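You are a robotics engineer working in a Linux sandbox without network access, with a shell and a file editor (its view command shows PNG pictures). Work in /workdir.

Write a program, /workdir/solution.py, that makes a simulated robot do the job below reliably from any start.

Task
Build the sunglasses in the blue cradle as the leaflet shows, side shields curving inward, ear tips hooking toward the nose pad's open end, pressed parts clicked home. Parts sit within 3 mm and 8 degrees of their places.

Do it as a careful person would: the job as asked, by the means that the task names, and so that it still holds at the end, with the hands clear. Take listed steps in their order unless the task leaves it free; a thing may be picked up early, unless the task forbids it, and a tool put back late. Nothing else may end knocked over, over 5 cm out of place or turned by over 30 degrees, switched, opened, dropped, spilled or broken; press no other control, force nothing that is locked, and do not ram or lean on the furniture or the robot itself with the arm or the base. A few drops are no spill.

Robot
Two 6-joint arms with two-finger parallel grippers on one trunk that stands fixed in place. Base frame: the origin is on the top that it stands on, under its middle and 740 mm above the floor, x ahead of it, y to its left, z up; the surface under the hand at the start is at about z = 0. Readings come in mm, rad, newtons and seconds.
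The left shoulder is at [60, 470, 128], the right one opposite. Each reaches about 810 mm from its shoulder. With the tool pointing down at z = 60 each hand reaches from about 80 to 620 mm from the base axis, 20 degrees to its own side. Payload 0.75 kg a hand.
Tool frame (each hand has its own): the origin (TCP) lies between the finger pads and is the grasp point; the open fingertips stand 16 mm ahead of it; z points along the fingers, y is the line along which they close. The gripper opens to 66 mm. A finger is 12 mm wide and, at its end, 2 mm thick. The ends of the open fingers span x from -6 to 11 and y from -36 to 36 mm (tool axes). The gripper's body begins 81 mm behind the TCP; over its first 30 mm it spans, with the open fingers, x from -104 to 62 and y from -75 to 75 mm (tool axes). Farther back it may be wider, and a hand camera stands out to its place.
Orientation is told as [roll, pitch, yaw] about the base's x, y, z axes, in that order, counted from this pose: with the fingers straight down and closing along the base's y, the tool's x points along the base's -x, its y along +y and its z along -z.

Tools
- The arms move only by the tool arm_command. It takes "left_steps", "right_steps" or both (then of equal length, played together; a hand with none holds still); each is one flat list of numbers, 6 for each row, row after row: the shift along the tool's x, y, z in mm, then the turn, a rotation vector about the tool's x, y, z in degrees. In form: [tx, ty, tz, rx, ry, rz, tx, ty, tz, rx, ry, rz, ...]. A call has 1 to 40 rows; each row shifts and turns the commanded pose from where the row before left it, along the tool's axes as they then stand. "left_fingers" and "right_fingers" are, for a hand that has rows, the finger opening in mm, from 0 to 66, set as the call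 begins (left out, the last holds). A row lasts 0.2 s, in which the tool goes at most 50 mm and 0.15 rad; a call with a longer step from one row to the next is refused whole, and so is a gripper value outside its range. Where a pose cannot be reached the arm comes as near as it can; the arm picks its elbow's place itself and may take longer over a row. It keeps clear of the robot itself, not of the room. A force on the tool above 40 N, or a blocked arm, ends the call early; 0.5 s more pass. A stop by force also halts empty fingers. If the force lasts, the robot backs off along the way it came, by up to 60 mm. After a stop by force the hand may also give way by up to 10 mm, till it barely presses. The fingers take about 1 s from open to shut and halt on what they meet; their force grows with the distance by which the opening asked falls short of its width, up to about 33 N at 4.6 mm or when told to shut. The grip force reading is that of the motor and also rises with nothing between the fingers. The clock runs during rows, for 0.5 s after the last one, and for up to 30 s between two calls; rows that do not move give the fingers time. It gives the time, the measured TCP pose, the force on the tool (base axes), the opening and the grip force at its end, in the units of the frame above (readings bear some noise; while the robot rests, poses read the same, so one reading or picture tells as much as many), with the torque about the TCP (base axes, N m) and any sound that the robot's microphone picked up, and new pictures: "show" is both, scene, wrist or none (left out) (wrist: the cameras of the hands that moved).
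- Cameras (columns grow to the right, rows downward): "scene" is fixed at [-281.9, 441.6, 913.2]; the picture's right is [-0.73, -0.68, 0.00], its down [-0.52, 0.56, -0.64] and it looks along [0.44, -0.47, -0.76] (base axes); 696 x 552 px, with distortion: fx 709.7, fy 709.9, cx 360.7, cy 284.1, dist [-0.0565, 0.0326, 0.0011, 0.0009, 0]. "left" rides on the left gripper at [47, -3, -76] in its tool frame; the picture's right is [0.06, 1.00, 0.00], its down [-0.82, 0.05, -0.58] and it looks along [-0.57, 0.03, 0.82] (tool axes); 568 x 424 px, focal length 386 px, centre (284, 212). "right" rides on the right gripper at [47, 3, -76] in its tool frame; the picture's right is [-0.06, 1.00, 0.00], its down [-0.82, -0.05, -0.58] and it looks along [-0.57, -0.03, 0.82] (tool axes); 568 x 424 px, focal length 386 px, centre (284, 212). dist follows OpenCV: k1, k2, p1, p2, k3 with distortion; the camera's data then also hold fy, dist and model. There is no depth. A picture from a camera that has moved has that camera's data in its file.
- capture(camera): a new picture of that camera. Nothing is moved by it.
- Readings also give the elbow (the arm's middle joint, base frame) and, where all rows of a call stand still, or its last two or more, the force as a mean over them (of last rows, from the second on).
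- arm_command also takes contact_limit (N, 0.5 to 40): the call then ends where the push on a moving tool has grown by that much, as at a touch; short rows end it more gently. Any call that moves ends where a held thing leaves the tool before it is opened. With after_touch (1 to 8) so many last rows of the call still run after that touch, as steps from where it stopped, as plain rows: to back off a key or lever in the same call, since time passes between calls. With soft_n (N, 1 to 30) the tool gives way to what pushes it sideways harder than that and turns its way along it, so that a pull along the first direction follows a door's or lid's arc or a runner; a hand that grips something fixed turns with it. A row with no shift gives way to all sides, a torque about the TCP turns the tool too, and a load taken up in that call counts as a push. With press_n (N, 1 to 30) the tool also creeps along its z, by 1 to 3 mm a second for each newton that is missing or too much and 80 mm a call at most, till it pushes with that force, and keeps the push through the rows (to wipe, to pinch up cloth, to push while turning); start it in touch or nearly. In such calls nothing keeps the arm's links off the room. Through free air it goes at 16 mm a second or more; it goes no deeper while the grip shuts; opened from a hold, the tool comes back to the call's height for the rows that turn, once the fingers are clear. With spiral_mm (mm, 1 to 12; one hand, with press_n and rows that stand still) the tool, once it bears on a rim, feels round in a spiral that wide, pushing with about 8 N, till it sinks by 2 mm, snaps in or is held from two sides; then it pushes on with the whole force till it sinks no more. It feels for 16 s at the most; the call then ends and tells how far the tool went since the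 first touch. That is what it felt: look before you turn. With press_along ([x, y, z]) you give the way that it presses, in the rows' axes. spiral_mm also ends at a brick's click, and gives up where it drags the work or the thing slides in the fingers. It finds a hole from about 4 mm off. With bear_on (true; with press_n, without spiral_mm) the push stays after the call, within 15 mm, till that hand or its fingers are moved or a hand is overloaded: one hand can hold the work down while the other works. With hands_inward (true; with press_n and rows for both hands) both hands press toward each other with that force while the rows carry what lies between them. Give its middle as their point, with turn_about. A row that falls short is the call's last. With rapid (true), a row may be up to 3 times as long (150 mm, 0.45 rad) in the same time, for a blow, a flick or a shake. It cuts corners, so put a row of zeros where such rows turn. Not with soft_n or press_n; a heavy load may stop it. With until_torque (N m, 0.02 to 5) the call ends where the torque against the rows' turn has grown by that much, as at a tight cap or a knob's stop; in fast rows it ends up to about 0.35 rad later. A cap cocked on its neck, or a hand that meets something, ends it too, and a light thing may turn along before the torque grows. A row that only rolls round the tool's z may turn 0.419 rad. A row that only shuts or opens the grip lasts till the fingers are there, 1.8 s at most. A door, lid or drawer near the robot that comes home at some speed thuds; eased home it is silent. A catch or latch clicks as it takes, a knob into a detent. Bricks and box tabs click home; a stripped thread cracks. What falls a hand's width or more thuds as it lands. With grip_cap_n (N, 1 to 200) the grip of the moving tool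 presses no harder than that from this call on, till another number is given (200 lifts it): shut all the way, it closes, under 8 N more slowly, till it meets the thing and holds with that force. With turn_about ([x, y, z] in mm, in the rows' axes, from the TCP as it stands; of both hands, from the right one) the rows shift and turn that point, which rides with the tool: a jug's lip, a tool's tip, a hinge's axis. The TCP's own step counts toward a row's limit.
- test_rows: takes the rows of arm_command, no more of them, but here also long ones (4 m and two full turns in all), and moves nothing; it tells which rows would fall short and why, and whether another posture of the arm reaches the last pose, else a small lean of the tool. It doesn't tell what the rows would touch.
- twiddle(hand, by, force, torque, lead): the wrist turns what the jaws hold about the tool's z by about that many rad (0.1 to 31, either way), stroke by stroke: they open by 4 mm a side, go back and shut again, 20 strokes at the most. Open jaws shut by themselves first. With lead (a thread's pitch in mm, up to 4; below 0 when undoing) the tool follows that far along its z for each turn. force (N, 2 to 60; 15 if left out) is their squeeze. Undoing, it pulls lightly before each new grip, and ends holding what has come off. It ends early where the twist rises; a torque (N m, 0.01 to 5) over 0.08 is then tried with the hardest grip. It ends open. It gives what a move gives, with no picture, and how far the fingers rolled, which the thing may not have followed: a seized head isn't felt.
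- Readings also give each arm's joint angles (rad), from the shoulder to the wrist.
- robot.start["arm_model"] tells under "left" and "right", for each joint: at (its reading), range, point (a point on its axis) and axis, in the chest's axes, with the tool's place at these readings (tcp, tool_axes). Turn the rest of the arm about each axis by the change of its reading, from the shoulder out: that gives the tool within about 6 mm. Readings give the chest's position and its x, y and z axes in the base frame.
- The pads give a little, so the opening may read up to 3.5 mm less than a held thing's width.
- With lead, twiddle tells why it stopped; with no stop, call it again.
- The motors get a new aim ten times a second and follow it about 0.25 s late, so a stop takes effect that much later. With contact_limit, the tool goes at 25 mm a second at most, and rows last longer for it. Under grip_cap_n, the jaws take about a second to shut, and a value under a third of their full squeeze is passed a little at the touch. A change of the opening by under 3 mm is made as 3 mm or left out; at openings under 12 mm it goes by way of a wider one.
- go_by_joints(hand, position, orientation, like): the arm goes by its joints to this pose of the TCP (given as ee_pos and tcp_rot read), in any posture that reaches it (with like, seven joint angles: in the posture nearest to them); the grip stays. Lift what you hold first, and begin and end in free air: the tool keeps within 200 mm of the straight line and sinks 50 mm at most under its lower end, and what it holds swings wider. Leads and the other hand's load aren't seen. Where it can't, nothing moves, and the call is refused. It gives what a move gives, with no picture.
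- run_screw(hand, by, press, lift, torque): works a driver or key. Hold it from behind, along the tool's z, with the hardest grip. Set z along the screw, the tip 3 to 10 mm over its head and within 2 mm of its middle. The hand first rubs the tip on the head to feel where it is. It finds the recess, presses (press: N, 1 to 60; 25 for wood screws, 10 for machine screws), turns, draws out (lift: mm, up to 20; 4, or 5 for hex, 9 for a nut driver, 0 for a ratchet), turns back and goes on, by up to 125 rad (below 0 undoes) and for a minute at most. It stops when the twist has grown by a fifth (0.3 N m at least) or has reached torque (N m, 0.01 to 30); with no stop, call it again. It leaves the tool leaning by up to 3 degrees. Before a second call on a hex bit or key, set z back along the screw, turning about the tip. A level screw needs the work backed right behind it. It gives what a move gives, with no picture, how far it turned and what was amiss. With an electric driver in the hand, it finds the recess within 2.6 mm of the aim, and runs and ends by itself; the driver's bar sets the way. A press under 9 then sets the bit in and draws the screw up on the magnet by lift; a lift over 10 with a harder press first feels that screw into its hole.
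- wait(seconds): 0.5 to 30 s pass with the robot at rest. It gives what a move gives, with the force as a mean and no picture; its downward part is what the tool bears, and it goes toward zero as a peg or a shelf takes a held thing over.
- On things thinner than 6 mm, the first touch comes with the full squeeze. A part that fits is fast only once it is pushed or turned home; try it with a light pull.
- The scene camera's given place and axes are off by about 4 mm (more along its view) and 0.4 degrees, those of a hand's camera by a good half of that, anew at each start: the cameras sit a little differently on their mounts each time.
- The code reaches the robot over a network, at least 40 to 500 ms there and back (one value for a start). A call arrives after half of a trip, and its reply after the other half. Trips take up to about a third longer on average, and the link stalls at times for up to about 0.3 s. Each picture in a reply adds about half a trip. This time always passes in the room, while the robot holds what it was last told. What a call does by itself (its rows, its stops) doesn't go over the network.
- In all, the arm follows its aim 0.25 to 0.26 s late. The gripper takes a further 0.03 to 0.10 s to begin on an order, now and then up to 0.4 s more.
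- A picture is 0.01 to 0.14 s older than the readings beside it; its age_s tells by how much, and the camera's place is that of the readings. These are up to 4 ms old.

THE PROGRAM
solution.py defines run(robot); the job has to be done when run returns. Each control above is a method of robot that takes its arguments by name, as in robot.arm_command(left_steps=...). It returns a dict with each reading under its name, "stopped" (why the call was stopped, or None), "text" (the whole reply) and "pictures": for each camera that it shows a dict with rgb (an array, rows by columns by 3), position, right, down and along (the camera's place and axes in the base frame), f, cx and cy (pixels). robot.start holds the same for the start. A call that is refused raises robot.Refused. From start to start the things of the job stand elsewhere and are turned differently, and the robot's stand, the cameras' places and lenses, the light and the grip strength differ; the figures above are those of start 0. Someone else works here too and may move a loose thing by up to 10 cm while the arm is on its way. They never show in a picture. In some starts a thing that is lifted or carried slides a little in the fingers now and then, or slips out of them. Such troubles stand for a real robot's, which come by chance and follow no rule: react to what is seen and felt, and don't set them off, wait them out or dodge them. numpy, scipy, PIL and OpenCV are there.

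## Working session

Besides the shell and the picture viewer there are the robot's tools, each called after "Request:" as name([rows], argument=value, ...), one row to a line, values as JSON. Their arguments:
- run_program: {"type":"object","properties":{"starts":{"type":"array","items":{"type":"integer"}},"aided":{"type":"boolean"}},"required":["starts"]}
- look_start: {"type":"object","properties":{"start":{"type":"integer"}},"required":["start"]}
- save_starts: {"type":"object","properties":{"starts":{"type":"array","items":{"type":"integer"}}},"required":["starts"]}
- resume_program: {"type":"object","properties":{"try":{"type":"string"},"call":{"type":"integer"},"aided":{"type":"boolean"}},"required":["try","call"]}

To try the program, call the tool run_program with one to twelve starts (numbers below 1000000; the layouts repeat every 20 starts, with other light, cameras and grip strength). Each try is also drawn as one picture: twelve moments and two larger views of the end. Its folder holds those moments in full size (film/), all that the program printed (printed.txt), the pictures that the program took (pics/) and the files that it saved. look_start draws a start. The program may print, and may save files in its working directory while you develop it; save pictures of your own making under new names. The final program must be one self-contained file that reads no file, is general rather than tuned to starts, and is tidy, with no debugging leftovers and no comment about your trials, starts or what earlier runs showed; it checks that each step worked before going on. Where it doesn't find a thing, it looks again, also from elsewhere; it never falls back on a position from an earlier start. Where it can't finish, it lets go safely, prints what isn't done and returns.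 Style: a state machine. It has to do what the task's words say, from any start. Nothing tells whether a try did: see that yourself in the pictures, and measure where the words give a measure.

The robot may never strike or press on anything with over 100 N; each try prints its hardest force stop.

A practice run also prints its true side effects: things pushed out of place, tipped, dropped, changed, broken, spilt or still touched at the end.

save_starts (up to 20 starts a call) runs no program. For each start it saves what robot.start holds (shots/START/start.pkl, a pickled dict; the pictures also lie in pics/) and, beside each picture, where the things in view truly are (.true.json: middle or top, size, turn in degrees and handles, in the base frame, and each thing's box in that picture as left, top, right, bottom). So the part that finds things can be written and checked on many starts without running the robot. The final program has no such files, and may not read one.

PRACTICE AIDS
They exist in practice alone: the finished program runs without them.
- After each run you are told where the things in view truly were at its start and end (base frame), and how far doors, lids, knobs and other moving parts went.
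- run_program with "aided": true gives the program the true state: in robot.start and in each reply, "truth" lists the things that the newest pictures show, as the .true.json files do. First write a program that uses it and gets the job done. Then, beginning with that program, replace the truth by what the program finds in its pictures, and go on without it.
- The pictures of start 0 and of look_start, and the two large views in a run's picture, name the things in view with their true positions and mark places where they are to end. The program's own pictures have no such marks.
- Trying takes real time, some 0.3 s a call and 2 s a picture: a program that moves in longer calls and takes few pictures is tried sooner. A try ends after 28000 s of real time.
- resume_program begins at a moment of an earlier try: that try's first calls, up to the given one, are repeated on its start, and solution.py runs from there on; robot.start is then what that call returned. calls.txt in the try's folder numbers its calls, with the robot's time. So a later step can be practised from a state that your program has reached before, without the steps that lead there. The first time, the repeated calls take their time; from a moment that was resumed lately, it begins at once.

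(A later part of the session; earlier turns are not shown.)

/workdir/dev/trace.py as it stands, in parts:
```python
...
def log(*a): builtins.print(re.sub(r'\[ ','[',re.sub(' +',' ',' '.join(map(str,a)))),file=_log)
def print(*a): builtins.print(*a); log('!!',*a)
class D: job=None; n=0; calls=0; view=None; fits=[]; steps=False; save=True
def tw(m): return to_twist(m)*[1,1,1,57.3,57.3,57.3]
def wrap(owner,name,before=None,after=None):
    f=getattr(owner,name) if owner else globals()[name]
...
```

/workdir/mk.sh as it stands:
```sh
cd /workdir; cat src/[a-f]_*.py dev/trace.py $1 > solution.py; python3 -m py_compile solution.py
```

Request:
run_program(starts=[120,121,122,123,124,125,127,128,129,130,136,137])

```text
start 120: the program ran to its end; ended at 894 s after 645 calls; force stops 0; side effects: none; picture: runs/037_start120/film.png
truly, at the start (base frame, mm): black side shield middle [132.0, 35.0, 20.0], turned 50.0 degrees; black side shield middle [261.0, 64.0, 20.0], turned 47.0 degrees; brown lens middle [120.0, 100.0, 23.0], turned -90.0 degrees; red temple arm middle [230.0, -163.0, 59.0], turned -90.0 degrees; yellow ear tip middle [222.0, 175.0, 39.0], turned -90.0 degrees; brown lens middle [120.0, -160.0, 23.0], turned -90.0 degrees; blue temple arm middle [230.0, 107.0, 59.0], turned -90.0 degrees; green ear tip middle [222.0, -235.0, 39.0], turned -90.0 degrees; orange nose pad middle [265.0, 193.0, 14.0], turned -91.0 degrees; white frame front middle [195.0, -30.0, 24.0], turned -90.0 degrees; sunglasses board middle [175.0, -30.0, 17.0], turned -90.0 degrees; sunglasses leaflet middle [514.0, -69.0, 133.0], turned -79.0 degrees
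truly, at the end (base frame, mm): black side shield middle [200.0, -91.0, 41.0], turned -90.0 degrees; black side shield middle [198.0, 34.0, 41.0], turned 91.0 degrees; brown lens middle [194.0, 5.0, 23.0], turned -92.0 degrees; red temple arm middle [197.0, 37.0, 71.0], turned -88.0 degrees; yellow ear tip middle [189.0, 37.0, 130.0], turned -88.0 degrees; green ear tip middle [191.0, -95.0, 130.0], turned -90.0 degrees; white frame front middle [194.0, -29.0, 24.0], turned -89.0 degrees; sunglasses leaflet middle [514.0, -69.0, 133.0], turned -79.0 degrees; sunglasses board middle [174.0, -29.0, 17.0], turned -90.0 degrees
The sunglasses are built.

start 121: the program ran to its end; ended at 889 s after 695 calls; force stops 0; side effects: none; picture: runs/037_start121/film.png
truly, at the start (base frame, mm): black side shield middle [263.0, -40.0, 20.0], turned 22.0 degrees; black side shield middle [103.0, -93.0, 20.0], turned 42.0 degrees; brown lens middle [120.0, 100.0, 23.0], turned -90.0 degrees; red temple arm middle [230.0, -163.0, 59.0], turned -90.0 degrees; yellow ear tip middle [222.0, 175.0, 39.0], turned -90.0 degrees; brown lens middle [120.0, -160.0, 23.0], turned -90.0 degrees; blue temple arm middle [230.0, 107.0, 59.0], turned -90.0 degrees; green ear tip middle [222.0, -235.0, 39.0], turned -90.0 degrees; orange nose pad middle [75.0, 155.0, 14.0], turned -133.0 degrees; sunglasses leaflet middle [474.0, -151.0, 133.0], turned -106.0 degrees
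truly, at the end (base frame, mm): black side shield middle [198.0, 33.0, 41.0], turned 91.0 degrees; black side shield middle [200.0, -93.0, 41.0], turned -90.0 degrees; brown lens middle [195.0, 3.0, 23.0], turned -88.0 degrees; red temple arm middle [198.0, 36.0, 71.0], turned -89.0 degrees; yellow ear tip middle [190.0, 36.0, 130.0], turned -89.0 degrees; brown lens middle [195.0, -65.0, 23.0], turned -87.0 degrees; blue temple arm middle [200.0, -97.0, 71.0], turned -91.0 degrees; green ear tip middle [192.0, -97.0, 130.0], turned -90.0 degrees; orange nose pad middle [194.0, -31.0, 30.0], turned -87.0 degrees; sunglasses leaflet middle [474.0, -151.0, 133.0], turned -106.0 degrees; white frame front middle [195.0, -31.0, 24.0], turned -89.0 degrees; sunglasses board middle [175.0, -30.0, 17.0], turned -90.0 degrees
The sunglasses are built.

start 122: the program ran to its end; ended at 1222 s after 843 calls; force stops 0; side effects: none; picture: runs/037_start122/film.png
truly, at the start (base frame, mm): black side shield middle [90.0, 270.0, 20.0], turned -45.0 degrees; black side shield middle [302.0, -198.0, 7.0], turned -34.0 degrees; brown lens middle [120.0, 200.0, 23.0], turned -90.0 degrees; red temple arm middle [230.0, -63.0, 59.0], turned -90.0 degrees; yellow ear tip middle [222.0, 275.0, 39.0], turned -90.0 degrees; brown lens middle [120.0, -60.0, 23.0], turned -90.0 degrees; blue temple arm middle [230.0, 207.0, 59.0], turned -90.0 degrees; green ear tip middle [222.0, -135.0, 39.0], turned -90.0 degrees; orange nose pad middle [127.0, -159.0, 14.0], turned 20.0 degrees; sunglasses leaflet middle [421.0, 122.0, 133.0], turned -91.0 degrees; white frame front middle [195.0, 70.0, 24.0], turned -90.0 degrees; sunglasses board middle [175.0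, 70.0, 17.0], turned -90.0 degrees
truly, at the end (base frame, mm): black side shield middle [200.0, 132.0, 41.0], turned 89.0 degrees; black side shield middle [198.0, 6.0, 41.0], turned -90.0 degrees; brown lens middle [195.0, 104.0, 23.0], turned -90.0 degrees; red temple arm middle [200.0, 136.0, 71.0], turned -89.0 degrees; yellow ear tip middle [191.0, 136.0, 130.0], turned -91.0 degrees; brown lens middle [195.0, 36.0, 23.0], turned -91.0 degrees; blue temple arm middle [199.0, 3.0, 71.0], turned -89.0 degrees; orange nose pad middle [194.0, 70.0, 30.0], turned -92.0 degrees; sunglasses leaflet middle [421.0, 122.0, 133.0], turned -91.0 degrees; white frame front middle [195.0, 70.0, 24.0], turned -91.0 degrees; sunglasses board middle [175.0, 70.0, 17.0], turned -90.0 degrees
green ear tip: it is not seen in the fingers
green ear tip: it is not found
green ear tip: it is not found
green ear tip: it is not found
green ear tip: it is not found
green ear tip: it is not found
green ear tip: it is not found
green ear tip: it is not found
green ear tip: it is not found
green ear tip: it is not found
Not done: green ear tip

start 123: the program ran to its end; ended at 984 s after 742 calls; force stops 0; side effects: none; picture: runs/037_start123/film.png
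truly, at the start (base frame, mm): black side shield middle [218.0, 212.0, 20.0], turned 101.0 degrees; black side shield middle [197.0, -152.0, 20.0], turned 14.0 degrees; brown lens middle [120.0, 100.0, 23.0], turned -90.0 degrees; red temple arm middle [230.0, -163.0, 59.0], turned -90.0 degrees; yellow ear tip middle [222.0, 175.0, 39.0], turned -90.0 degrees; brown lens middle [120.0, -160.0, 23.0], turned -90.0 degrees; blue temple arm middle [230.0, 107.0, 59.0], turned -90.0 degrees; green ear tip middle [222.0, -235.0, 39.0], turned -90.0 degrees; orange nose pad middle [281.0, 91.0, 12.0], turned 101.0 degrees
truly, at the end (base frame, mm): black side shield middle [198.0, 33.0, 41.0], turned 90.0 degrees; black side shield middle [200.0, -92.0, 41.0], turned -90.0 degrees; brown lens middle [195.0, 4.0, 23.0], turned -89.0 degrees; red temple arm middle [198.0, 37.0, 71.0], turned -87.0 degrees; yellow ear tip middle [190.0, 36.0, 130.0], turned -89.0 degrees; brown lens middle [195.0, -64.0, 23.0], turned -89.0 degrees; blue temple arm middle [199.0, -96.0, 71.0], turned -90.0 degrees; green ear tip middle [191.0, -96.0, 130.0], turned -89.0 degrees; orange nose pad middle [193.0, -30.0, 30.0], turned -89.0 degrees; sunglasses leaflet middle [476.0, 63.0, 133.0], turned -75.0 degrees; white frame front middle [195.0, -30.0, 24.0], turned -90.0 degrees; sunglasses board middle [175.0, -30.0, 17.0], turned -90.0 degrees
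The sunglasses are built.

start 124: the program ran to its end; ended at 794 s after 645 calls; force stops 0; side effects: none; picture: runs/037_start124/film.png
truly, at the start (base frame, mm): black side shield middle [260.0, 68.0, 20.0], turned -113.0 degrees; black side shield middle [271.0, -106.0, 20.0], turned -52.0 degrees; brown lens middle [120.0, 100.0, 23.0], turned -90.0 degrees; red temple arm middle [230.0, -163.0, 59.0], turned -90.0 degrees; yellow ear tip middle [222.0, 175.0, 39.0], turned -90.0 degrees; brown lens middle [120.0, -160.0, 23.0], turned -90.0 degrees; blue temple arm middle [230.0, 107.0, 59.0], turned -90.0 degrees; green ear tip middle [222.0, -235.0, 39.0], turned -90.0 degrees; orange nose pad middle [88.0, -110.0, 14.0], turned -92.0 degrees; sunglasses leaflet middle [498.0, 20.0, 133.0], turned -103.0 degrees; white frame front middle [195.0, -30.0, 24.0], turned -90.0 degrees; sunglasses board middle [175.0, -30.0, 17.0], turned -90.0 degrees
truly, at the end (base frame, mm): black side shield middle [198.0, 33.0, 41.0], turned 90.0 degrees; black side shield middle [199.0, -92.0, 41.0], turned -89.0 degrees; brown lens middle [194.0, 5.0, 23.0], turned -89.0 degrees; red temple arm middle [197.0, 37.0, 71.0], turned -90.0 degrees; yellow ear tip middle [189.0, 37.0, 130.0], turned -90.0 degrees; brown lens middle [195.0, -63.0, 23.0], turned -89.0 degrees; blue temple arm middle [199.0, -96.0, 71.0], turned -89.0 degrees; green ear tip middle [191.0, -96.0, 130.0], turned -90.0 degrees; orange nose pad middle [193.0, -29.0, 30.0], turned -89.0 degrees; white frame front middle [194.0, -29.0, 24.0], turned -89.0 degrees; sunglasses board middle [174.0, -29.0, 17.0], turned -90.0 degrees
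The sunglasses are built.

start 125: the program ran to its end; ended at 1503 s after 840 calls; force stops 0; side effects: none; picture: runs/037_start125/film.png
truly, at the start (base frame, mm): black side shield middle [263.0, 220.0, 20.0], turned -82.0 degrees; black side shield middle [107.0, -271.0, 20.0], turned -161.0 degrees; brown lens middle [120.0, 100.0, 23.0], turned -90.0 degrees; red temple arm middle [230.0, -163.0, 59.0], turned -90.0 degrees; yellow ear tip middle [222.0, 175.0, 39.0], turned -90.0 degrees; brown lens middle [120.0, -160.0, 23.0], turned -90.0 degrees; blue temple arm middle [230.0, 107.0, 59.0], turned -90.0 degrees; green ear tip middle [222.0, -235.0, 39.0], turned -90.0 degrees; orange nose pad middle [199.0, -179.0, 14.0], turned 2.0 degrees; sunglasses leaflet middle [482.0, -20.0, 133.0], turned -99.0 degrees; white frame front middle [195.0, -30.0, 24.0], turned -90.0 degrees; sunglasses board middle [175.0, -30.0, 17.0], turned -90.0 degrees
truly, at the end (base frame, mm): black side shield middle [199.0, 34.0, 41.0], turned 90.0 degrees; black side shield middle [199.0, -91.0, 41.0], turned -90.0 degrees; brown lens middle [195.0, 5.0, 23.0], turned -89.0 degrees; red temple arm middle [198.0, 37.0, 71.0], turned -89.0 degrees; yellow ear tip middle [178.0, 333.0, 4.0], turned -108.0 degrees; brown lens middle [195.0, -63.0, 23.0], turned -90.0 degrees; blue temple arm middle [199.0, -95.0, 71.0], turned -90.0 degrees; green ear tip middle [222.0, -235.0, 39.0], turned -90.0 degrees; orange nose pad middle [193.0, -29.0, 30.0], turned -91.0 degrees; white frame front middle [195.0, -29.0, 24.0], turned -89.0 degrees; sunglasses board middle [175.0, -30.0, 17.0], turned -90.0 degrees
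yellow ear tip: it is not seen in the fingers
yellow ear tip: there is no way to grip it
yellow ear tip: there is no way to grip it
yellow ear tip: there is no way to grip it
yellow ear tip: there is no way to grip it
yellow ear tip: it is not found
yellow ear tip: there is no way to grip it
yellow ear tip: there is no way to grip it
yellow ear tip: there is no way to grip it
yellow ear tip: there is no way to grip it
Not done: yellow ear tip, green ear tip

start 127: the program ran to its end; ended at 885 s after 685 calls; force stops 0; side effects: none; picture: runs/037_start127/film.png
truly, at the start (base frame, mm): black side shield middle [153.0, 273.0, 20.0], turned 100.0 degrees; black side shield middle [152.0, -155.0, 20.0], turned 54.0 degrees; brown lens middle [120.0, 200.0, 23.0], turned -90.0 degrees; red temple arm middle [230.0, -63.0, 59.0], turned -90.0 degrees; yellow ear tip middle [222.0, 275.0, 39.0], turned -90.0 degrees; brown lens middle [120.0, -60.0, 23.0], turned -90.0 degrees; blue temple arm middle [230.0, 207.0, 59.0], turned -90.0 degrees; green ear tip middle [222.0, -135.0, 39.0], turned -90.0 degrees; orange nose pad middle [69.0, 293.0, 12.0], turned 78.0 degrees; white frame front middle [195.0, 70.0, 24.0], turned -90.0 degrees; sunglasses board middle [175.0, 70.0, 17.0], turned -90.0 degrees; sunglasses leaflet middle [464.0, -54.0, 133.0], turned -105.0 degrees
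truly, at the end (base frame, mm): black side shield middle [200.0, 133.0, 41.0], turned 89.0 degrees; black side shield middle [198.0, 8.0, 41.0], turned -91.0 degrees; brown lens middle [195.0, 104.0, 23.0], turned -92.0 degrees; red temple arm middle [199.0, 136.0, 71.0], turned -91.0 degrees; yellow ear tip middle [191.0, 137.0, 130.0], turned -91.0 degrees; brown lens middle [194.0, 36.0, 23.0], turned -92.0 degrees; blue temple arm middle [198.0, 4.0, 71.0], turned -92.0 degrees; green ear tip middle [190.0, 4.0, 130.0], turned -90.0 degrees; orange nose pad middle [193.0, 70.0, 30.0], turned -89.0 degrees; white frame front middle [195.0, 70.0, 24.0], turned -91.0 degrees; sunglasses board middle [175.0, 70.0, 17.0], turned -90.0 degrees; sunglasses leaflet middle [464.0, -54.0, 133.0], turned -105.0 degrees
nose pad: a move ended early: out of reach
nose pad: a move ended early: out of reach
The sunglasses are built.

start 128: the program ran to its end; ended at 888 s after 700 calls; force stops 0; side effects: none; picture: runs/037_start128/film.png
truly, at the start (base frame, mm): black side shield middle [80.0, 178.0, 20.0], turned -37.0 degrees; black side shield middle [187.0, 77.0, 20.0], turned -86.0 degrees; brown lens middle [120.0, 100.0, 23.0], turned -90.0 degrees; red temple arm middle [230.0, -163.0, 59.0], turned -90.0 degrees; yellow ear tip middle [222.0, 175.0, 39.0], turned -90.0 degrees; brown lens middle [120.0, -160.0, 23.0], turned -90.0 degrees; blue temple arm middle [230.0, 107.0, 59.0], turned -90.0 degrees; green ear tip middle [222.0, -235.0, 39.0], turned -90.0 degrees; orange nose pad middle [224.0, 231.0, 9.0], turned -14.0 degrees; sunglasses leaflet middle [421.0, -113.0, 133.0], turned -84.0 degrees
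truly, at the end (base frame, mm): black side shield middle [199.0, 33.0, 41.0], turned 92.0 degrees; black side shield middle [199.0, -92.0, 41.0], turned -91.0 degrees; brown lens middle [195.0, 5.0, 23.0], turned -89.0 degrees; red temple arm middle [199.0, 37.0, 71.0], turned -89.0 degrees; yellow ear tip middle [190.0, 37.0, 130.0], turned -88.0 degrees; brown lens middle [195.0, -63.0, 23.0], turned -87.0 degrees; blue temple arm middle [199.0, -96.0, 71.0], turned -91.0 degrees; green ear tip middle [191.0, -95.0, 130.0], turned -91.0 degrees; orange nose pad middle [194.0, -30.0, 30.0], turned -88.0 degrees; sunglasses leaflet middle [421.0, -113.0, 133.0], turned -84.0 degrees; white frame front middle [195.0, -29.0, 24.0], turned -90.0 degrees; sunglasses board middle [175.0, -30.0, 17.0], turned -90.0 degrees
The sunglasses are built.

start 129: the program ran to its end; ended at 868 s after 693 calls; force stops 0; side effects: none; picture: runs/037_start129/film.png
truly, at the start (base frame, mm): black side shield middle [299.0, -29.0, 9.0], turned 36.0 degrees; black side shield middle [287.0, -133.0, 17.0], turned -148.0 degrees; brown lens middle [120.0, 100.0, 23.0], turned -90.0 degrees; red temple arm middle [230.0, -163.0, 59.0], turned -90.0 degrees; yellow ear tip middle [222.0, 175.0, 39.0], turned -90.0 degrees; brown lens middle [120.0, -160.0, 23.0], turned -90.0 degrees; blue temple arm middle [230.0, 107.0, 59.0], turned -90.0 degrees; green ear tip middle [222.0, -235.0, 39.0], turned -90.0 degrees; orange nose pad middle [272.0, 80.0, 14.0], turned -143.0 degrees; sunglasses leaflet middle [443.0, -43.0, 133.0], turned -96.0 degrees; white frame front middle [195.0, -30.0, 24.0], turned -90.0 degrees; sunglasses board middle [175.0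, -30.0, 17.0], turned -90.0 degrees
truly, at the end (base frame, mm): black side shield middle [200.0, 33.0, 41.0], turned 91.0 degrees; black side shield middle [199.0, -93.0, 41.0], turned -90.0 degrees; brown lens middle [195.0, 4.0, 23.0], turned -89.0 degrees; red temple arm middle [199.0, 36.0, 71.0], turned -88.0 degrees; yellow ear tip middle [191.0, 36.0, 130.0], turned -90.0 degrees; brown lens middle [196.0, -64.0, 23.0], turned -90.0 degrees; blue temple arm middle [200.0, -96.0, 71.0], turned -90.0 degrees; green ear tip middle [191.0, -96.0, 130.0], turned -91.0 degrees; orange nose pad middle [194.0, -30.0, 30.0], turned -88.0 degrees; sunglasses leaflet middle [443.0, -43.0, 133.0], turned -96.0 degrees; white frame front middle [195.0, -30.0, 24.0], turned -90.0 degrees; sunglasses board middle [175.0, -30.0, 17.0], turned -90.0 degrees
The sunglasses are built.

start 130: the program ran to its end; ended at 932 s after 693 calls; force stops 0; side effects: none; picture: runs/037_start130/film.png
truly, at the start (base frame, mm): black side shield middle [191.0, 108.0, 20.0], turned -153.0 degrees; black side shield middle [84.0, 4.0, 20.0], turned -4.0 degrees; brown lens middle [120.0, 100.0, 23.0], turned -90.0 degrees; red temple arm middle [230.0, -163.0, 59.0], turned -90.0 degrees; yellow ear tip middle [222.0, 175.0, 39.0], turned -90.0 degrees; brown lens middle [120.0, -160.0, 23.0], turned -90.0 degrees; blue temple arm middle [230.0, 107.0, 59.0], turned -90.0 degrees; green ear tip middle [222.0, -235.0, 39.0], turned -90.0 degrees; orange nose pad middle [270.0, 192.0, 14.0], turned 159.0 degrees; white frame front middle [195.0, -30.0, 24.0], turned -90.0 degrees; sunglasses board middle [175.0, -30.0, 17.0], turned -90.0 degrees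; sunglasses leaflet middle [495.0, -135.0, 133.0], turned -111.0 degrees
truly, at the end (base frame, mm): black side shield middle [198.0, 33.0, 41.0], turned 90.0 degrees; black side shield middle [199.0, -92.0, 41.0], turned -89.0 degrees; brown lens middle [194.0, 4.0, 23.0], turned -89.0 degrees; red temple arm middle [198.0, 36.0, 71.0], turned -90.0 degrees; yellow ear tip middle [190.0, 36.0, 130.0], turned -88.0 degrees; brown lens middle [195.0, -64.0, 23.0], turned -90.0 degrees; blue temple arm middle [199.0, -96.0, 71.0], turned -89.0 degrees; green ear tip middle [190.0, -96.0, 130.0], turned -91.0 degrees; orange nose pad middle [193.0, -30.0, 30.0], turned -87.0 degrees; sunglasses leaflet middle [495.0, -135.0, 133.0], turned -111.0 degrees; white frame front middle [194.0, -30.0, 24.0], turned -90.0 degrees; sunglasses board middle [174.0, -30.0, 17.0], turned -90.0 degrees
The sunglasses are built.

start 136: the program ran to its end; ended at 1071 s after 697 calls; force stops 0; side effects: none; picture: runs/037_start136/film.png
truly, at the start (base frame, mm): black side shield middle [299.0, -66.0, 9.0], turned -171.0 degrees; black side shield middle [158.0, -273.0, 20.0], turned -48.0 degrees; brown lens middle [120.0, 100.0, 23.0], turned -90.0 degrees; red temple arm middle [230.0, -163.0, 59.0], turned -90.0 degrees; yellow ear tip middle [222.0, 175.0, 39.0], turned -90.0 degrees; blue temple arm middle [230.0, 107.0, 59.0], turned -90.0 degrees; green ear tip middle [222.0, -235.0, 39.0], turned -90.0 degrees; orange nose pad middle [135.0, 47.0, 14.0], turned -52.0 degrees; white frame front middle [195.0, -30.0, 24.0], turned -90.0 degrees; sunglasses board middle [175.0, -30.0, 17.0], turned -90.0 degrees; sunglasses leaflet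 middle [507.0, -44.0, 133.0], turned -98.0 degrees
truly, at the end (base frame, mm): black side shield middle [198.0, 33.0, 41.0], turned 90.0 degrees; black side shield middle [198.0, -93.0, 41.0], turned -90.0 degrees; brown lens middle [195.0, 4.0, 23.0], turned -89.0 degrees; red temple arm middle [198.0, 36.0, 71.0], turned -90.0 degrees; yellow ear tip middle [190.0, 37.0, 130.0], turned -92.0 degrees; brown lens middle [195.0, -64.0, 23.0], turned -90.0 degrees; blue temple arm middle [199.0, -96.0, 71.0], turned -90.0 degrees; green ear tip middle [190.0, -96.0, 129.0], turned -91.0 degrees; orange nose pad middle [193.0, -30.0, 30.0], turned -91.0 degrees; white frame front middle [195.0, -30.0, 24.0], turned -90.0 degrees; sunglasses board middle [175.0, -29.0, 17.0], turned -90.0 degrees
The sunglasses are built.

start 137: the program ran to its end; ended at 1045 s after 773 calls; force stops 0; side effects: none; picture: runs/037_start137/film.png
truly, at the start (base frame, mm): black side shield middle [241.0, 291.0, 9.0], turned -82.0 degrees; black side shield middle [272.0, 106.0, 20.0], turned -129.0 degrees; brown lens middle [120.0, 150.0, 23.0], turned -90.0 degrees; red temple arm middle [230.0, -113.0, 59.0], turned -90.0 degrees; yellow ear tip middle [222.0, 225.0, 39.0], turned -90.0 degrees; brown lens middle [120.0, -110.0, 23.0], turned -90.0 degrees; blue temple arm middle [230.0, 157.0, 59.0], turned -90.0 degrees; green ear tip middle [222.0, -185.0, 39.0], turned -90.0 degrees; orange nose pad middle [221.0, 189.0, 14.0], turned -95.0 degrees; sunglasses leaflet middle [452.0, 67.0, 133.0], turned -78.0 degrees
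truly, at the end (base frame, mm): black side shield middle [198.0, 82.0, 41.0], turned 91.0 degrees; black side shield middle [200.0, -43.0, 41.0], turned -90.0 degrees; brown lens middle [194.0, 54.0, 23.0], turned -89.0 degrees; red temple arm middle [198.0, 86.0, 71.0], turned -88.0 degrees; yellow ear tip middle [190.0, 86.0, 130.0], turned -88.0 degrees; brown lens middle [195.0, -14.0, 23.0], turned -89.0 degrees; blue temple arm middle [199.0, -46.0, 71.0], turned -91.0 degrees; green ear tip middle [191.0, -46.0, 130.0], turned -90.0 degrees; orange nose pad middle [193.0, 20.0, 30.0], turned -89.0 degrees; sunglasses leaflet middle [452.0, 67.0, 133.0], turned -78.0 degrees; white frame front middle [195.0, 20.0, 24.0], turned -89.0 degrees
nose pad: it is not where it was
The sunglasses are built.
```

```bash
cd /workdir; for s in 122 125; do L=$(grep -n "not seen in the fingers" runs/037_start$s/log.txt | head -1 | cut -d: -f1); sed -n "$((L-22)),$((L+3))p" runs/037_start$s/log.txt | cut -c1-220; grep -n "sightings\|recognise" runs/037_start$s/log.txt | tail -n +10 | cut -c1-160 | head -14; echo; done
```

```text
 rise 70 n 8 worst [1.75 1.34] gap 33.1
== check [yellow ear tip] t=796 call=622 cpu=53 wall=16:40:28
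 pic 86 L True [(0, 0.82, 326)] board [194.31 69.56] 0.0 frame [0.07 -0.8 -0.46]
 track yellow moved [-1.26 0.19 -0.87] [-0.49 -0.89 0.34] at [3.11 66.03 105.76] out 0.95/0.95 filled 1.00
== choose [yellow ear tip] t=797 call=623 cpu=54 wall=16:40:30
 travel left to [260. 400. 230.] err [-1.3 1.2 2.3]
 plan right pinch [0. 1. 0.] 9 tilt 10>10 cost 4.9 
== pick [green ear tip] t=800 call=624 cpu=54 wall=16:40:33
 grip 25 -> 25.0
 travel right to [231. -135. 117.] err [2.5 2.2 7.8]
 lower left 1.9 err [-0.95 -2.15] rot [0.01 0.12 -0.24] n 0 F [-0.8 -2.3 3.7] gap 25.0
 pic 87 R True [(0, 0.89, 130)] board [193.66 69.66] -0.1 frame [0.12 -0.8 -0.45]
 track green moved [-0.13 -0.18 0.1 ] [0.16 -0.39 -0.32] at [36.52 -204.08 14.73] out 0.92/0.92 filled 1.00
 lower left 0.4 err [-0.28 0.1 ] rot [-0.34 -0.05 -0.32] n 6 F [-0.4 -0.4 4.6] gap 25.0
 pic 88 R True [(0, 0.84, 120)] board [193.53 69.69] -0.1 frame [0.13 -0.8 -0.45]
 track green moved [-0.19 -0.02 0.25] [-0.13 0.02 0.33] at [36.31 -204.1 14.98] out 0.82/0.82 filled 1.00
 lower left -0.4 err [0.61 -0.06] rot [-0.43 -0.08 -0.24] n 5 F [-0.2 0.6 5.3] gap 25.0
 grip 0 -> 8.2
== lift [green ear tip] t=820 call=641 cpu=54 wall=16:40:54
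 pic 89 R True [(0, 0.83, 78)] board [193.47 69.58] -0.1 frame [0.13 -0.79 -0.45]
 track green moved [-0.27 -0.18 0.15] [0.9 -0.08 0.06] at [36.14 -204.3 15.19] out 0.86/0.90 filled 1.00
 rise 40 n 6 worst [1.11 1.07] gap 5.5
!! green ear tip: it is not seen in the fingers
== recover [green ear tip] t=827 call=648 cpu=55 wall=16:41:07
== choose [green ear tip] t=827 call=648 cpu=55 wall=16:41:07
== survey [green ear tip] t=827 call=648 cpu=55 wall=16:41:07
382: sightings black [array([159., -105., 22.])]
383: recognise black [9] 2 lead 0.58 (array([160.59, -103.51, 19.48]), 'tilt 0 yaw -59')
519: sightings green []
550: sightings green []
580: sightings green []
610: sightings green [array([179., -509., 5.])]
642: sightings green []
671: sightings green []
700: sightings green []
730: sightings green []
761: sightings green [array([164., -545., 5.])]

 rise 100 n 9 worst [1.61 1.02] gap 35.0
== check [right shield] t=808 call=574 cpu=53 wall=16:39:57
 pic 78 R True [(0, 0.98, 399)] board [195.34 -27.75] 0.6 frame [-0.21 0.69 0.47]
 track black moved [0.19 0.57 -1.15] [1.79 -0.37 0.12] at [4.29 -65.09 28.75] out 0.90/0.92 filled 0.97
== choose [right shield] t=809 call=575 cpu=53 wall=16:39:59
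 travel right to [260. -400. 230.] err [0.9 -0.5 2. ]
 plan left pinch [0. 1. 0.] 9 tilt 10>10 cost 4.5 
== pick [yellow ear tip] t=817 call=576 cpu=54 wall=16:40:05
 grip 25 -> 25.0
 travel left to [229. 178. 118.] err [1.3 -2.9 6.3]
 lower left 2.8 err [-0.48 3.04] rot [0.15 -0.04 0.22] n 0 F [-0.6 1.5 4.1] gap 25.0
 pic 79 L True [(0, 0.89, 135)] board [196. -27.81] 0.5 frame [-0.24 0.71 0.48]
 track yellow moved [-0.12 0.04 0.06] [0.08 -0.38 -0.13] at [36.98 204.05 14.75] out 0.69/0.69 filled 1.00
 lower left 4.0 err [-0.03 -0.16] rot [0.38 0.08 0.25] n 5 F [-0.1 -0.7 5.9] gap 25.0
 pic 80 L True [(0, 0.94, 125)] board [195.9 -27.85] 0.5 frame [-0.23 0.71 0.48]
 track yellow moved [-0.34 0.01 0.43] [-0.15 0.1 0.44] at [36.59 204.06 15.17] out 0.74/0.76 filled 1.00
 lower left -0.4 err [0.49 -0.64] rot [-0.12 -0.21 0.27] n 5 F [0.6 1.5 3.9] gap 25.0
 grip 0 -> 8.2
== lift [yellow ear tip] t=837 call=592 cpu=54 wall=16:40:26
 pic 81 L True [(0, 0.96, 79)] board [195.78 -27.83] 0.5 frame [-0.23 0.71 0.47]
 track yellow moved [-0.03 0.06 0.12] [-0.42 1.49 -2.03] at [36.26 203.88 14.98] out 0.76/0.82 filled 0.98
 rise 40 n 6 worst [0.76 0.62] gap 5.5
!! yellow ear tip: it is not seen in the fingers
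== recover [yellow ear tip] t=845 call=599 cpu=55 wall=16:40:41
== choose [yellow ear tip] t=845 call=599 cpu=55 wall=16:40:41
== survey [yellow ear tip] t=845 call=599 cpu=55 wall=16:40:41
197: sightings orange [array([152., -219., 14.])]
198: recognise orange [9] 2 lead 0.22 (array([151.97, -218.15, 13.98]), 'tilt 2 yaw -60')
471: sightings yellow [array([168., 332., 5.])]
477: sightings yellow [array([171., 336., 6.])]
478: recognise yellow [0] 2 lead 0.09 (array([175. , 335.43, 3.88]), 'tilt 93 yaw 163')
481: sightings yellow [array([171., 336., 5.])]
482: recognise yellow [0] 3 lead 0.54 (array([174.77, 335.35, 3.9 ]), 'tilt 93 yaw 163')
515: sightings yellow [array([171., 337., 5.])]
521: sightings yellow [array([171., 335., 7.])]
522: recognise yellow [0] 2 lead 0.89 (array([174.96, 335.3 , 4.89]), 'tilt 93 yaw 163')
555: sightings yellow [array([170., 334., 5.])]
561: sightings yellow [array([171., 336., 6.])]
562: recognise yellow [0] 2 lead 0.61 (array([175.31, 335.5 , 4.23]), 'tilt 92 yaw 163')
595: sightings yellow [array([171., 337., 4.])]
```

View /workdir/runs/037_start122/film.png

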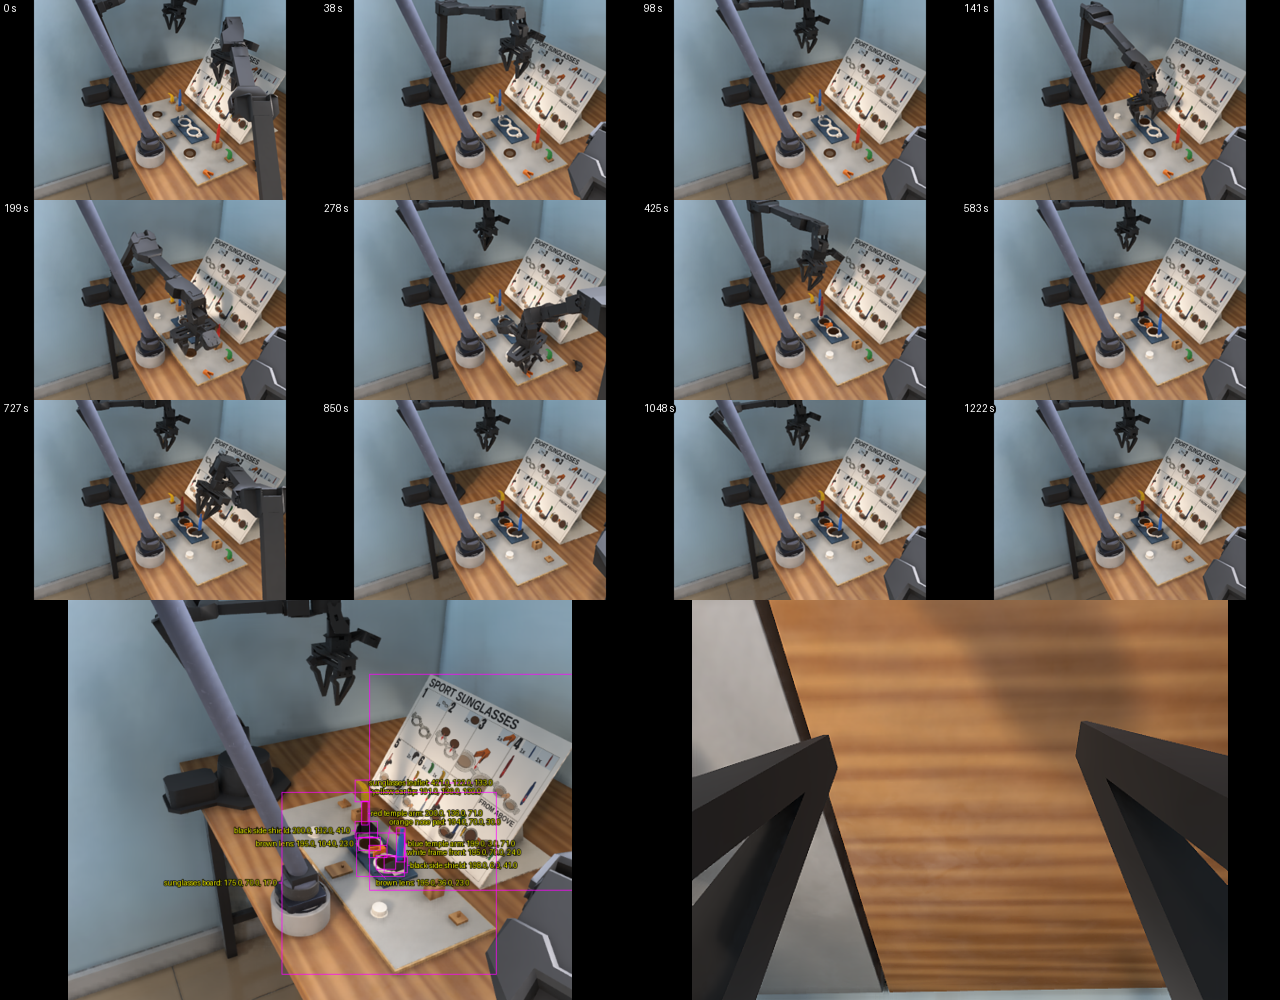

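```bash
cd /workdir && sed -n 642,652p runs/037_start122/calls.txt; sed -n 593,602p runs/037_start125/calls.txt; cat > dev/x_look.py <<'EOF'

def run(robot):
    log(robot.start['text'])
    for c in ('left','right','scene'):
        r=robot.capture(camera=c); cv2.imwrite(f'look_{c}.png',np.asarray(r['pictures'][c]['rgb'])[...,2::-1])
EOF
sh mk.sh dev/x_look.py
```

```text
642 817.7 s arm_command
643 820.3 s arm_command
644 821.0 s arm_command
645 822.3 s arm_command
646 823.1 s arm_command
647 823.9 s arm_command
648 824.9 s arm_command
649 826.0 s arm_command
650 827.0 s arm_command
651 830.2 s arm_command
652 833.0 s arm_command
593 834.8 s arm_command
594 837.2 s arm_command
595 838.1 s arm_command
596 839.5 s arm_command
597 840.4 s arm_command
598 841.2 s arm_command
599 842.3 s arm_command
600 843.6 s arm_command
601 844.6 s arm_command
602 847.5 s arm_command
```

Request:
resume_program(try="037_start125", call=600)

```text
start 125: the program ran to its end; ended at 844 s after 3 calls; force stops 0; side effects: click tip0 is still touched; picture: runs/038_start125/film.png
truly, at the start (base frame, mm): black side shield middle [263.0, 220.0, 20.0], turned -82.0 degrees; black side shield middle [107.0, -271.0, 20.0], turned -161.0 degrees; brown lens middle [120.0, 100.0, 23.0], turned -90.0 degrees; red temple arm middle [230.0, -163.0, 59.0], turned -90.0 degrees; yellow ear tip middle [222.0, 175.0, 39.0], turned -90.0 degrees; brown lens middle [120.0, -160.0, 23.0], turned -90.0 degrees; blue temple arm middle [230.0, 107.0, 59.0], turned -90.0 degrees; green ear tip middle [222.0, -235.0, 39.0], turned -90.0 degrees; orange nose pad middle [199.0, -179.0, 14.0], turned 2.0 degrees; sunglasses leaflet middle [482.0, -20.0, 133.0], turned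 -99.0 degrees; white frame front middle [195.0, -30.0, 24.0], turned -90.0 degrees; sunglasses board middle [175.0, -30.0, 17.0], turned -90.0 degrees
truly, at the end (base frame, mm): black side shield middle [199.0, 34.0, 41.0], turned 90.0 degrees; black side shield middle [199.0, -91.0, 41.0], turned -90.0 degrees; brown lens middle [195.0, 5.0, 23.0], turned -89.0 degrees; red temple arm middle [198.0, 37.0, 71.0], turned -89.0 degrees; yellow ear tip middle [222.0, 175.0, 74.0], turned -91.0 degrees; brown lens middle [195.0, -63.0, 23.0], turned -90.0 degrees; blue temple arm middle [199.0, -95.0, 71.0], turned -90.0 degrees; green ear tip middle [222.0, -235.0, 39.0], turned -90.0 degrees; orange nose pad middle [193.0, -29.0, 30.0], turned -91.0 degrees; white frame front middle [195.0, -29.0, 24.0], turned -89.0 degrees; sunglasses board middle [175.0, -30.0, 17.0], turned -90.0 degrees; sunglasses leaflet middle [482.0, -20.0, 133.0], turned -99.0 degrees
```

```bash
cd /workdir && grep "left_" runs/038_start125/log.txt; python3 -c "
import cv2
a=cv2.imread('runs/038_start125/look_left.png')[::-1,::-1]; b=cv2.imread('runs/037_start125/o081_1yellow.jpg')
import numpy as np
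cv2.imwrite('/tmp/m.jpg',np.hstack([b,cv2.resize(a,None,fx=2,fy=2)])[:,:,:][::1][100:800,:][:,np.r_[250:900,1386:2036]])"
```

```text
left_ee_pos: [225.7, 170.7, 73.4]
left_tcp_rot: [-0.03, -0.15, -0.011]
left_force: [1.3, -0.7, -8.1]
left_wrist_torque: [-0.27, -0.13, -0.08]
left_finger_gap: 5.2
left_grasp_force: 31.8
left_joint angles: [1.136, 0.023, 0.0, 2.093, -0.152, 0.937, 1.208]
left_elbow: [88.2, 409.9, 427.0]
```

View /tmp/m.jpg

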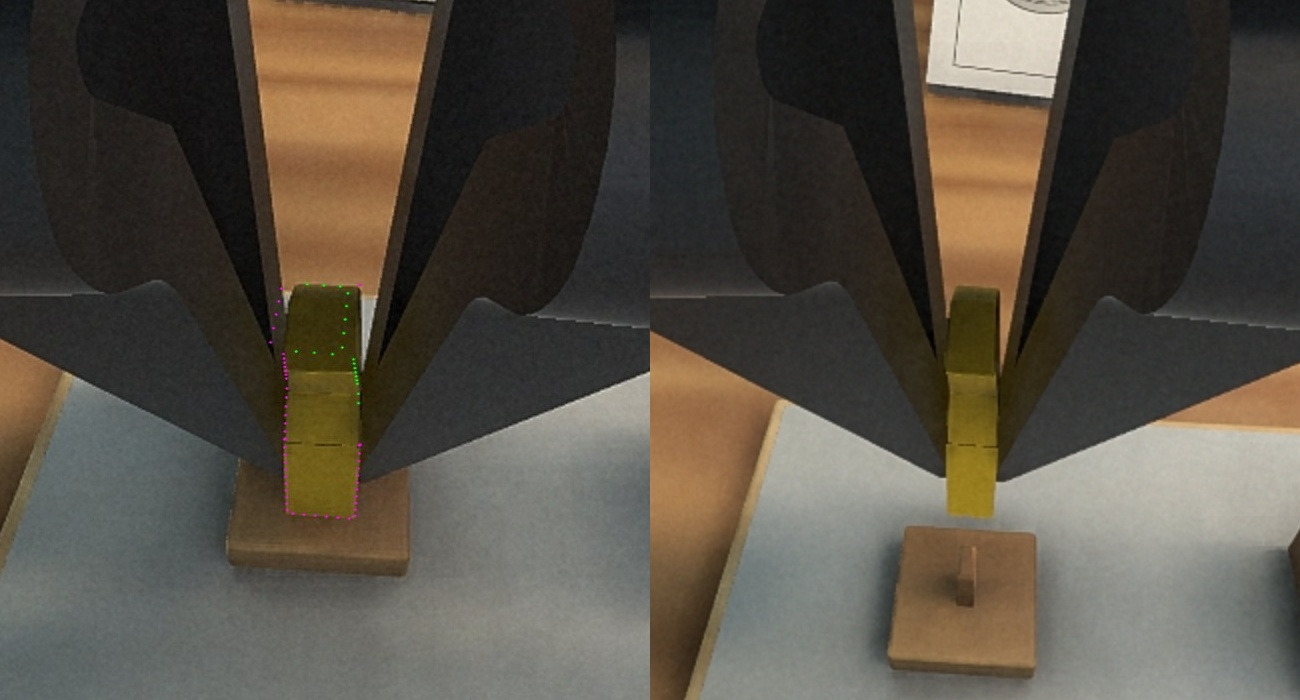

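```bash
cd /workdir && for s in 120 121 123 124 127 128 129 130 136 137; do awk '/== lift \[(yellow|green)/{p=1} /== check/{p=0} p&&/rise 40|track (yellow|green)/{print}' runs/037_start$s/log.txt | cut -c1-125 | sed -E 's/ at \[[^]]*\]//' | head -5; done 2>&1 | head -52
```

```text
 track yellow moved [-1.61 -0.25 0.22] [0.37 0.3 0.15] out 0.53/0.58 filled 0.99
 track yellow moved [-2.06 -0.28 0.11] [0.59 -1.64 -0.03] out 0.56/0.60 filled 1.00
 rise 40 n 6 worst [0.81 0.57] gap 8.0
 track yellow moved [0.3 0.05 0.54] [0.07 -1.04 0.07] out 0.78/0.78 filled 1.00
 track yellow moved [-0.34 0.06 -0.06] [0.19 -3.3 -1.06] out 0.83/0.83 filled 1.00
 track yellow moved [-1.04 0.2 0.28] [-0.73 -1.18 0.02] out 0.67/0.68 filled 1.00
 track yellow moved [-1.34 0.17 0.64] [-0.76 -1.37 0.19] out 0.67/0.69 filled 1.00
 rise 40 n 5 worst [1.59 0.88] gap 8.3
 track yellow moved [-0.24 -0.07 0.4 ] [0.06 -0.33 -0.01] out 0.60/0.61 filled 1.00
 track yellow moved [-0.39 -0.1 0.61] [0.16 -0.42 -0.15] out 0.61/0.61 filled 1.00
 track yellow moved [-0.9 0. 0.43] [0.08 -0.04 -0.19] out 0.75/0.83 filled 1.00
 rise 40 n 6 worst [1.24 1.42] gap 8.2
 track yellow moved [-0.1 -0.03 0.37] [0.01 -0.4 0.16] out 0.98/1.00 filled 1.00
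 track yellow moved [-0.14 -0.05 0.7 ] [0.16 0.09 -0.25] out 0.83/0.89 filled 1.00
 track yellow moved [-0.26 -0.06 0.64] [0.17 -0.28 -0.25] out 0.74/0.81 filled 1.00
 track yellow moved [-0.41 -0.13 0.99] [-0.05 0.82 0.76] out 0.55/0.65 filled 1.00
 track yellow moved [-0.99 -0.17 1.59] [0.02 0.87 0.72] out 0.63/0.69 filled 1.00
 rise 40 n 6 worst [1.78 1.21] gap 8.1
 track yellow moved [0.16 0.03 -0.05] [0.03 -0.43 0.17] out 0.79/0.81 filled 1.00
 track yellow moved [0.48 0.08 0.17] [-0.12 0.5 -0.09] out 0.94/0.94 filled 0.99
 track yellow moved [-0.72 0.07 0.64] [-0.53 -0.72 0.36] out 0.71/0.71 filled 1.00
 track yellow moved [-1.8 0.09 0.07] [-0.55 -3.99 -0.03] out 0.56/0.60 filled 1.00
 rise 40 n 6 worst [1.15 0.88] gap 8.2
 track yellow moved [-0.03 0.03 -0.15] [-0.03 -0.68 0.48] out 0.78/0.78 filled 1.00
 track yellow moved [-0.55 0.05 -1. ] [0.08 -2.95 -0.32] out 0.71/0.75 filled 1.00
 track yellow moved [-1.22 0.08 0.22] [-0.24 0.02 0.48] out 0.67/0.70 filled 1.00
 track yellow moved [-1.92 0.05 1.55] [0.03 -0.1 -0.9 ] out 0.66/0.66 filled 1.00
 rise 40 n 6 worst [1.02 1.27] gap 8.1
 track yellow moved [0.07 0. 0.49] [0.03 -0.03 -0.02] out 0.92/0.96 filled 1.00
 track yellow moved [-0.37 -0.05 0.85] [0.21 0.22 -0.81] out 0.86/0.90 filled 1.00
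 track yellow moved [-0.82 0.07 0.61] [-0.12 -0.43 0.36] out 0.71/0.73 filled 1.00
 track yellow moved [-1.36 -0. 1.42] [0.04 -0.63 0.27] out 0.73/0.73 filled 1.00
 rise 40 n 5 worst [0.87 0.34] gap 8.1
 track yellow moved [-0.1 -0.02 0.29] [0.03 -0.34 0.21] out 0.81/0.81 filled 1.00
 track yellow moved [-0.21 -0.04 -0.29] [0.25 -1.61 -0.31] out 0.88/0.90 filled 0.96
 track yellow moved [-1.35 0.09 -0.1 ] [-0.27 -2.51 -0.21] out 0.57/0.60 filled 1.00
 track yellow moved [-1.65 -0.03 1.41] [0.22 -1.16 -0.35] out 0.54/0.54 filled 0.99
 rise 40 n 5 worst [1.13 1.65] gap 8.0
 track yellow moved [-0.01 -0.05 0.24] [0.29 0.07 -0.38] out 0.77/0.77 filled 1.00
 track yellow moved [0.22 -0.07 0.86] [0.27 1.43 0.1 ] out 0.79/0.81 filled 1.00
 track yellow moved [-1.53 -0.1 0.63] [0.09 0.3 0.57] out 0.70/0.70 filled 1.00
 track yellow moved [-2.32 -0.1 0.26] [0.08 -2.32 0.48] out 0.65/0.65 filled 1.00
 rise 40 n 6 worst [0.58 0.72] gap 8.2
 track yellow moved [0.42 -0.11 0.6 ] [0.39 0.06 0.59] out 0.93/0.95 filled 0.97
 track yellow moved [0.43 -0.12 0.51] [0.15 0.27 2.71] out 0.89/0.89 filled 0.97
 track yellow moved [-0.37 -0.06 0.35] [0.08 -0.31 0.11] out 0.72/0.75 filled 1.00
 track yellow moved [-0.84 -0.09 0.88] [0.23 -0.57 -0.12] out 0.73/0.76 filled 1.00
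 rise 40 n 6 worst [1.54 0.78] gap 8.2
 track yellow moved [-0.25 -0.01 0.44] [-0.01 -0.35 -0.03] out 0.88/0.94 filled 1.00
 track yellow moved [-0.32 0. 0.5 ] [-0.04 -0.4 -0.32] out 0.96/0.96 filled 1.00
```

```bash
cd /workdir && cat > dev/x_look.py <<'EOF'

def run(robot):
    for cap in (28,24,20,16,12,8,12,16,20,24,28,32,200):
        r=robot.arm_command(left_steps=[0]*6*8,left_fingers=0,grip_cap_n=cap); log(cap,r['left_finger_gap'],r['left_grasp_force'],r['stopped'])
EOF
sh mk.sh dev/x_look.py
```

```text
(no output)
```

Request:
resume_program(try="037_start125", call=600)

```text
start 125: the program ran to its end; ended at 873 s after 13 calls; force stops 0; side effects: click tip0 is still touched; picture: runs/039_start125/film.png
truly, at the start (base frame, mm): black side shield middle [263.0, 220.0, 20.0], turned -82.0 degrees; black side shield middle [107.0, -271.0, 20.0], turned -161.0 degrees; brown lens middle [120.0, 100.0, 23.0], turned -90.0 degrees; red temple arm middle [230.0, -163.0, 59.0], turned -90.0 degrees; yellow ear tip middle [222.0, 175.0, 39.0], turned -90.0 degrees; brown lens middle [120.0, -160.0, 23.0], turned -90.0 degrees; blue temple arm middle [230.0, 107.0, 59.0], turned -90.0 degrees; green ear tip middle [222.0, -235.0, 39.0], turned -90.0 degrees; orange nose pad middle [199.0, -179.0, 14.0], turned 2.0 degrees; sunglasses leaflet middle [482.0, -20.0, 133.0], turned -99.0 degrees; white frame front middle [195.0, -30.0, 24.0], turned -90.0 degrees; sunglasses board middle [175.0, -30.0, 17.0], turned -90.0 degrees
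truly, at the end (base frame, mm): black side shield middle [199.0, 34.0, 41.0], turned 90.0 degrees; black side shield middle [199.0, -91.0, 41.0], turned -90.0 degrees; brown lens middle [195.0, 5.0, 23.0], turned -89.0 degrees; red temple arm middle [198.0, 37.0, 71.0], turned -89.0 degrees; yellow ear tip middle [221.0, 172.0, 78.0], turned -88.0 degrees; brown lens middle [195.0, -63.0, 23.0], turned -90.0 degrees; blue temple arm middle [199.0, -95.0, 71.0], turned -90.0 degrees; green ear tip middle [222.0, -235.0, 39.0], turned -90.0 degrees; orange nose pad middle [193.0, -29.0, 30.0], turned -91.0 degrees; white frame front middle [195.0, -29.0, 24.0], turned -89.0 degrees; sunglasses board middle [175.0, -30.0, 17.0], turned -90.0 degrees; sunglasses leaflet middle [482.0, -20.0, 133.0], turned -99.0 degrees
```

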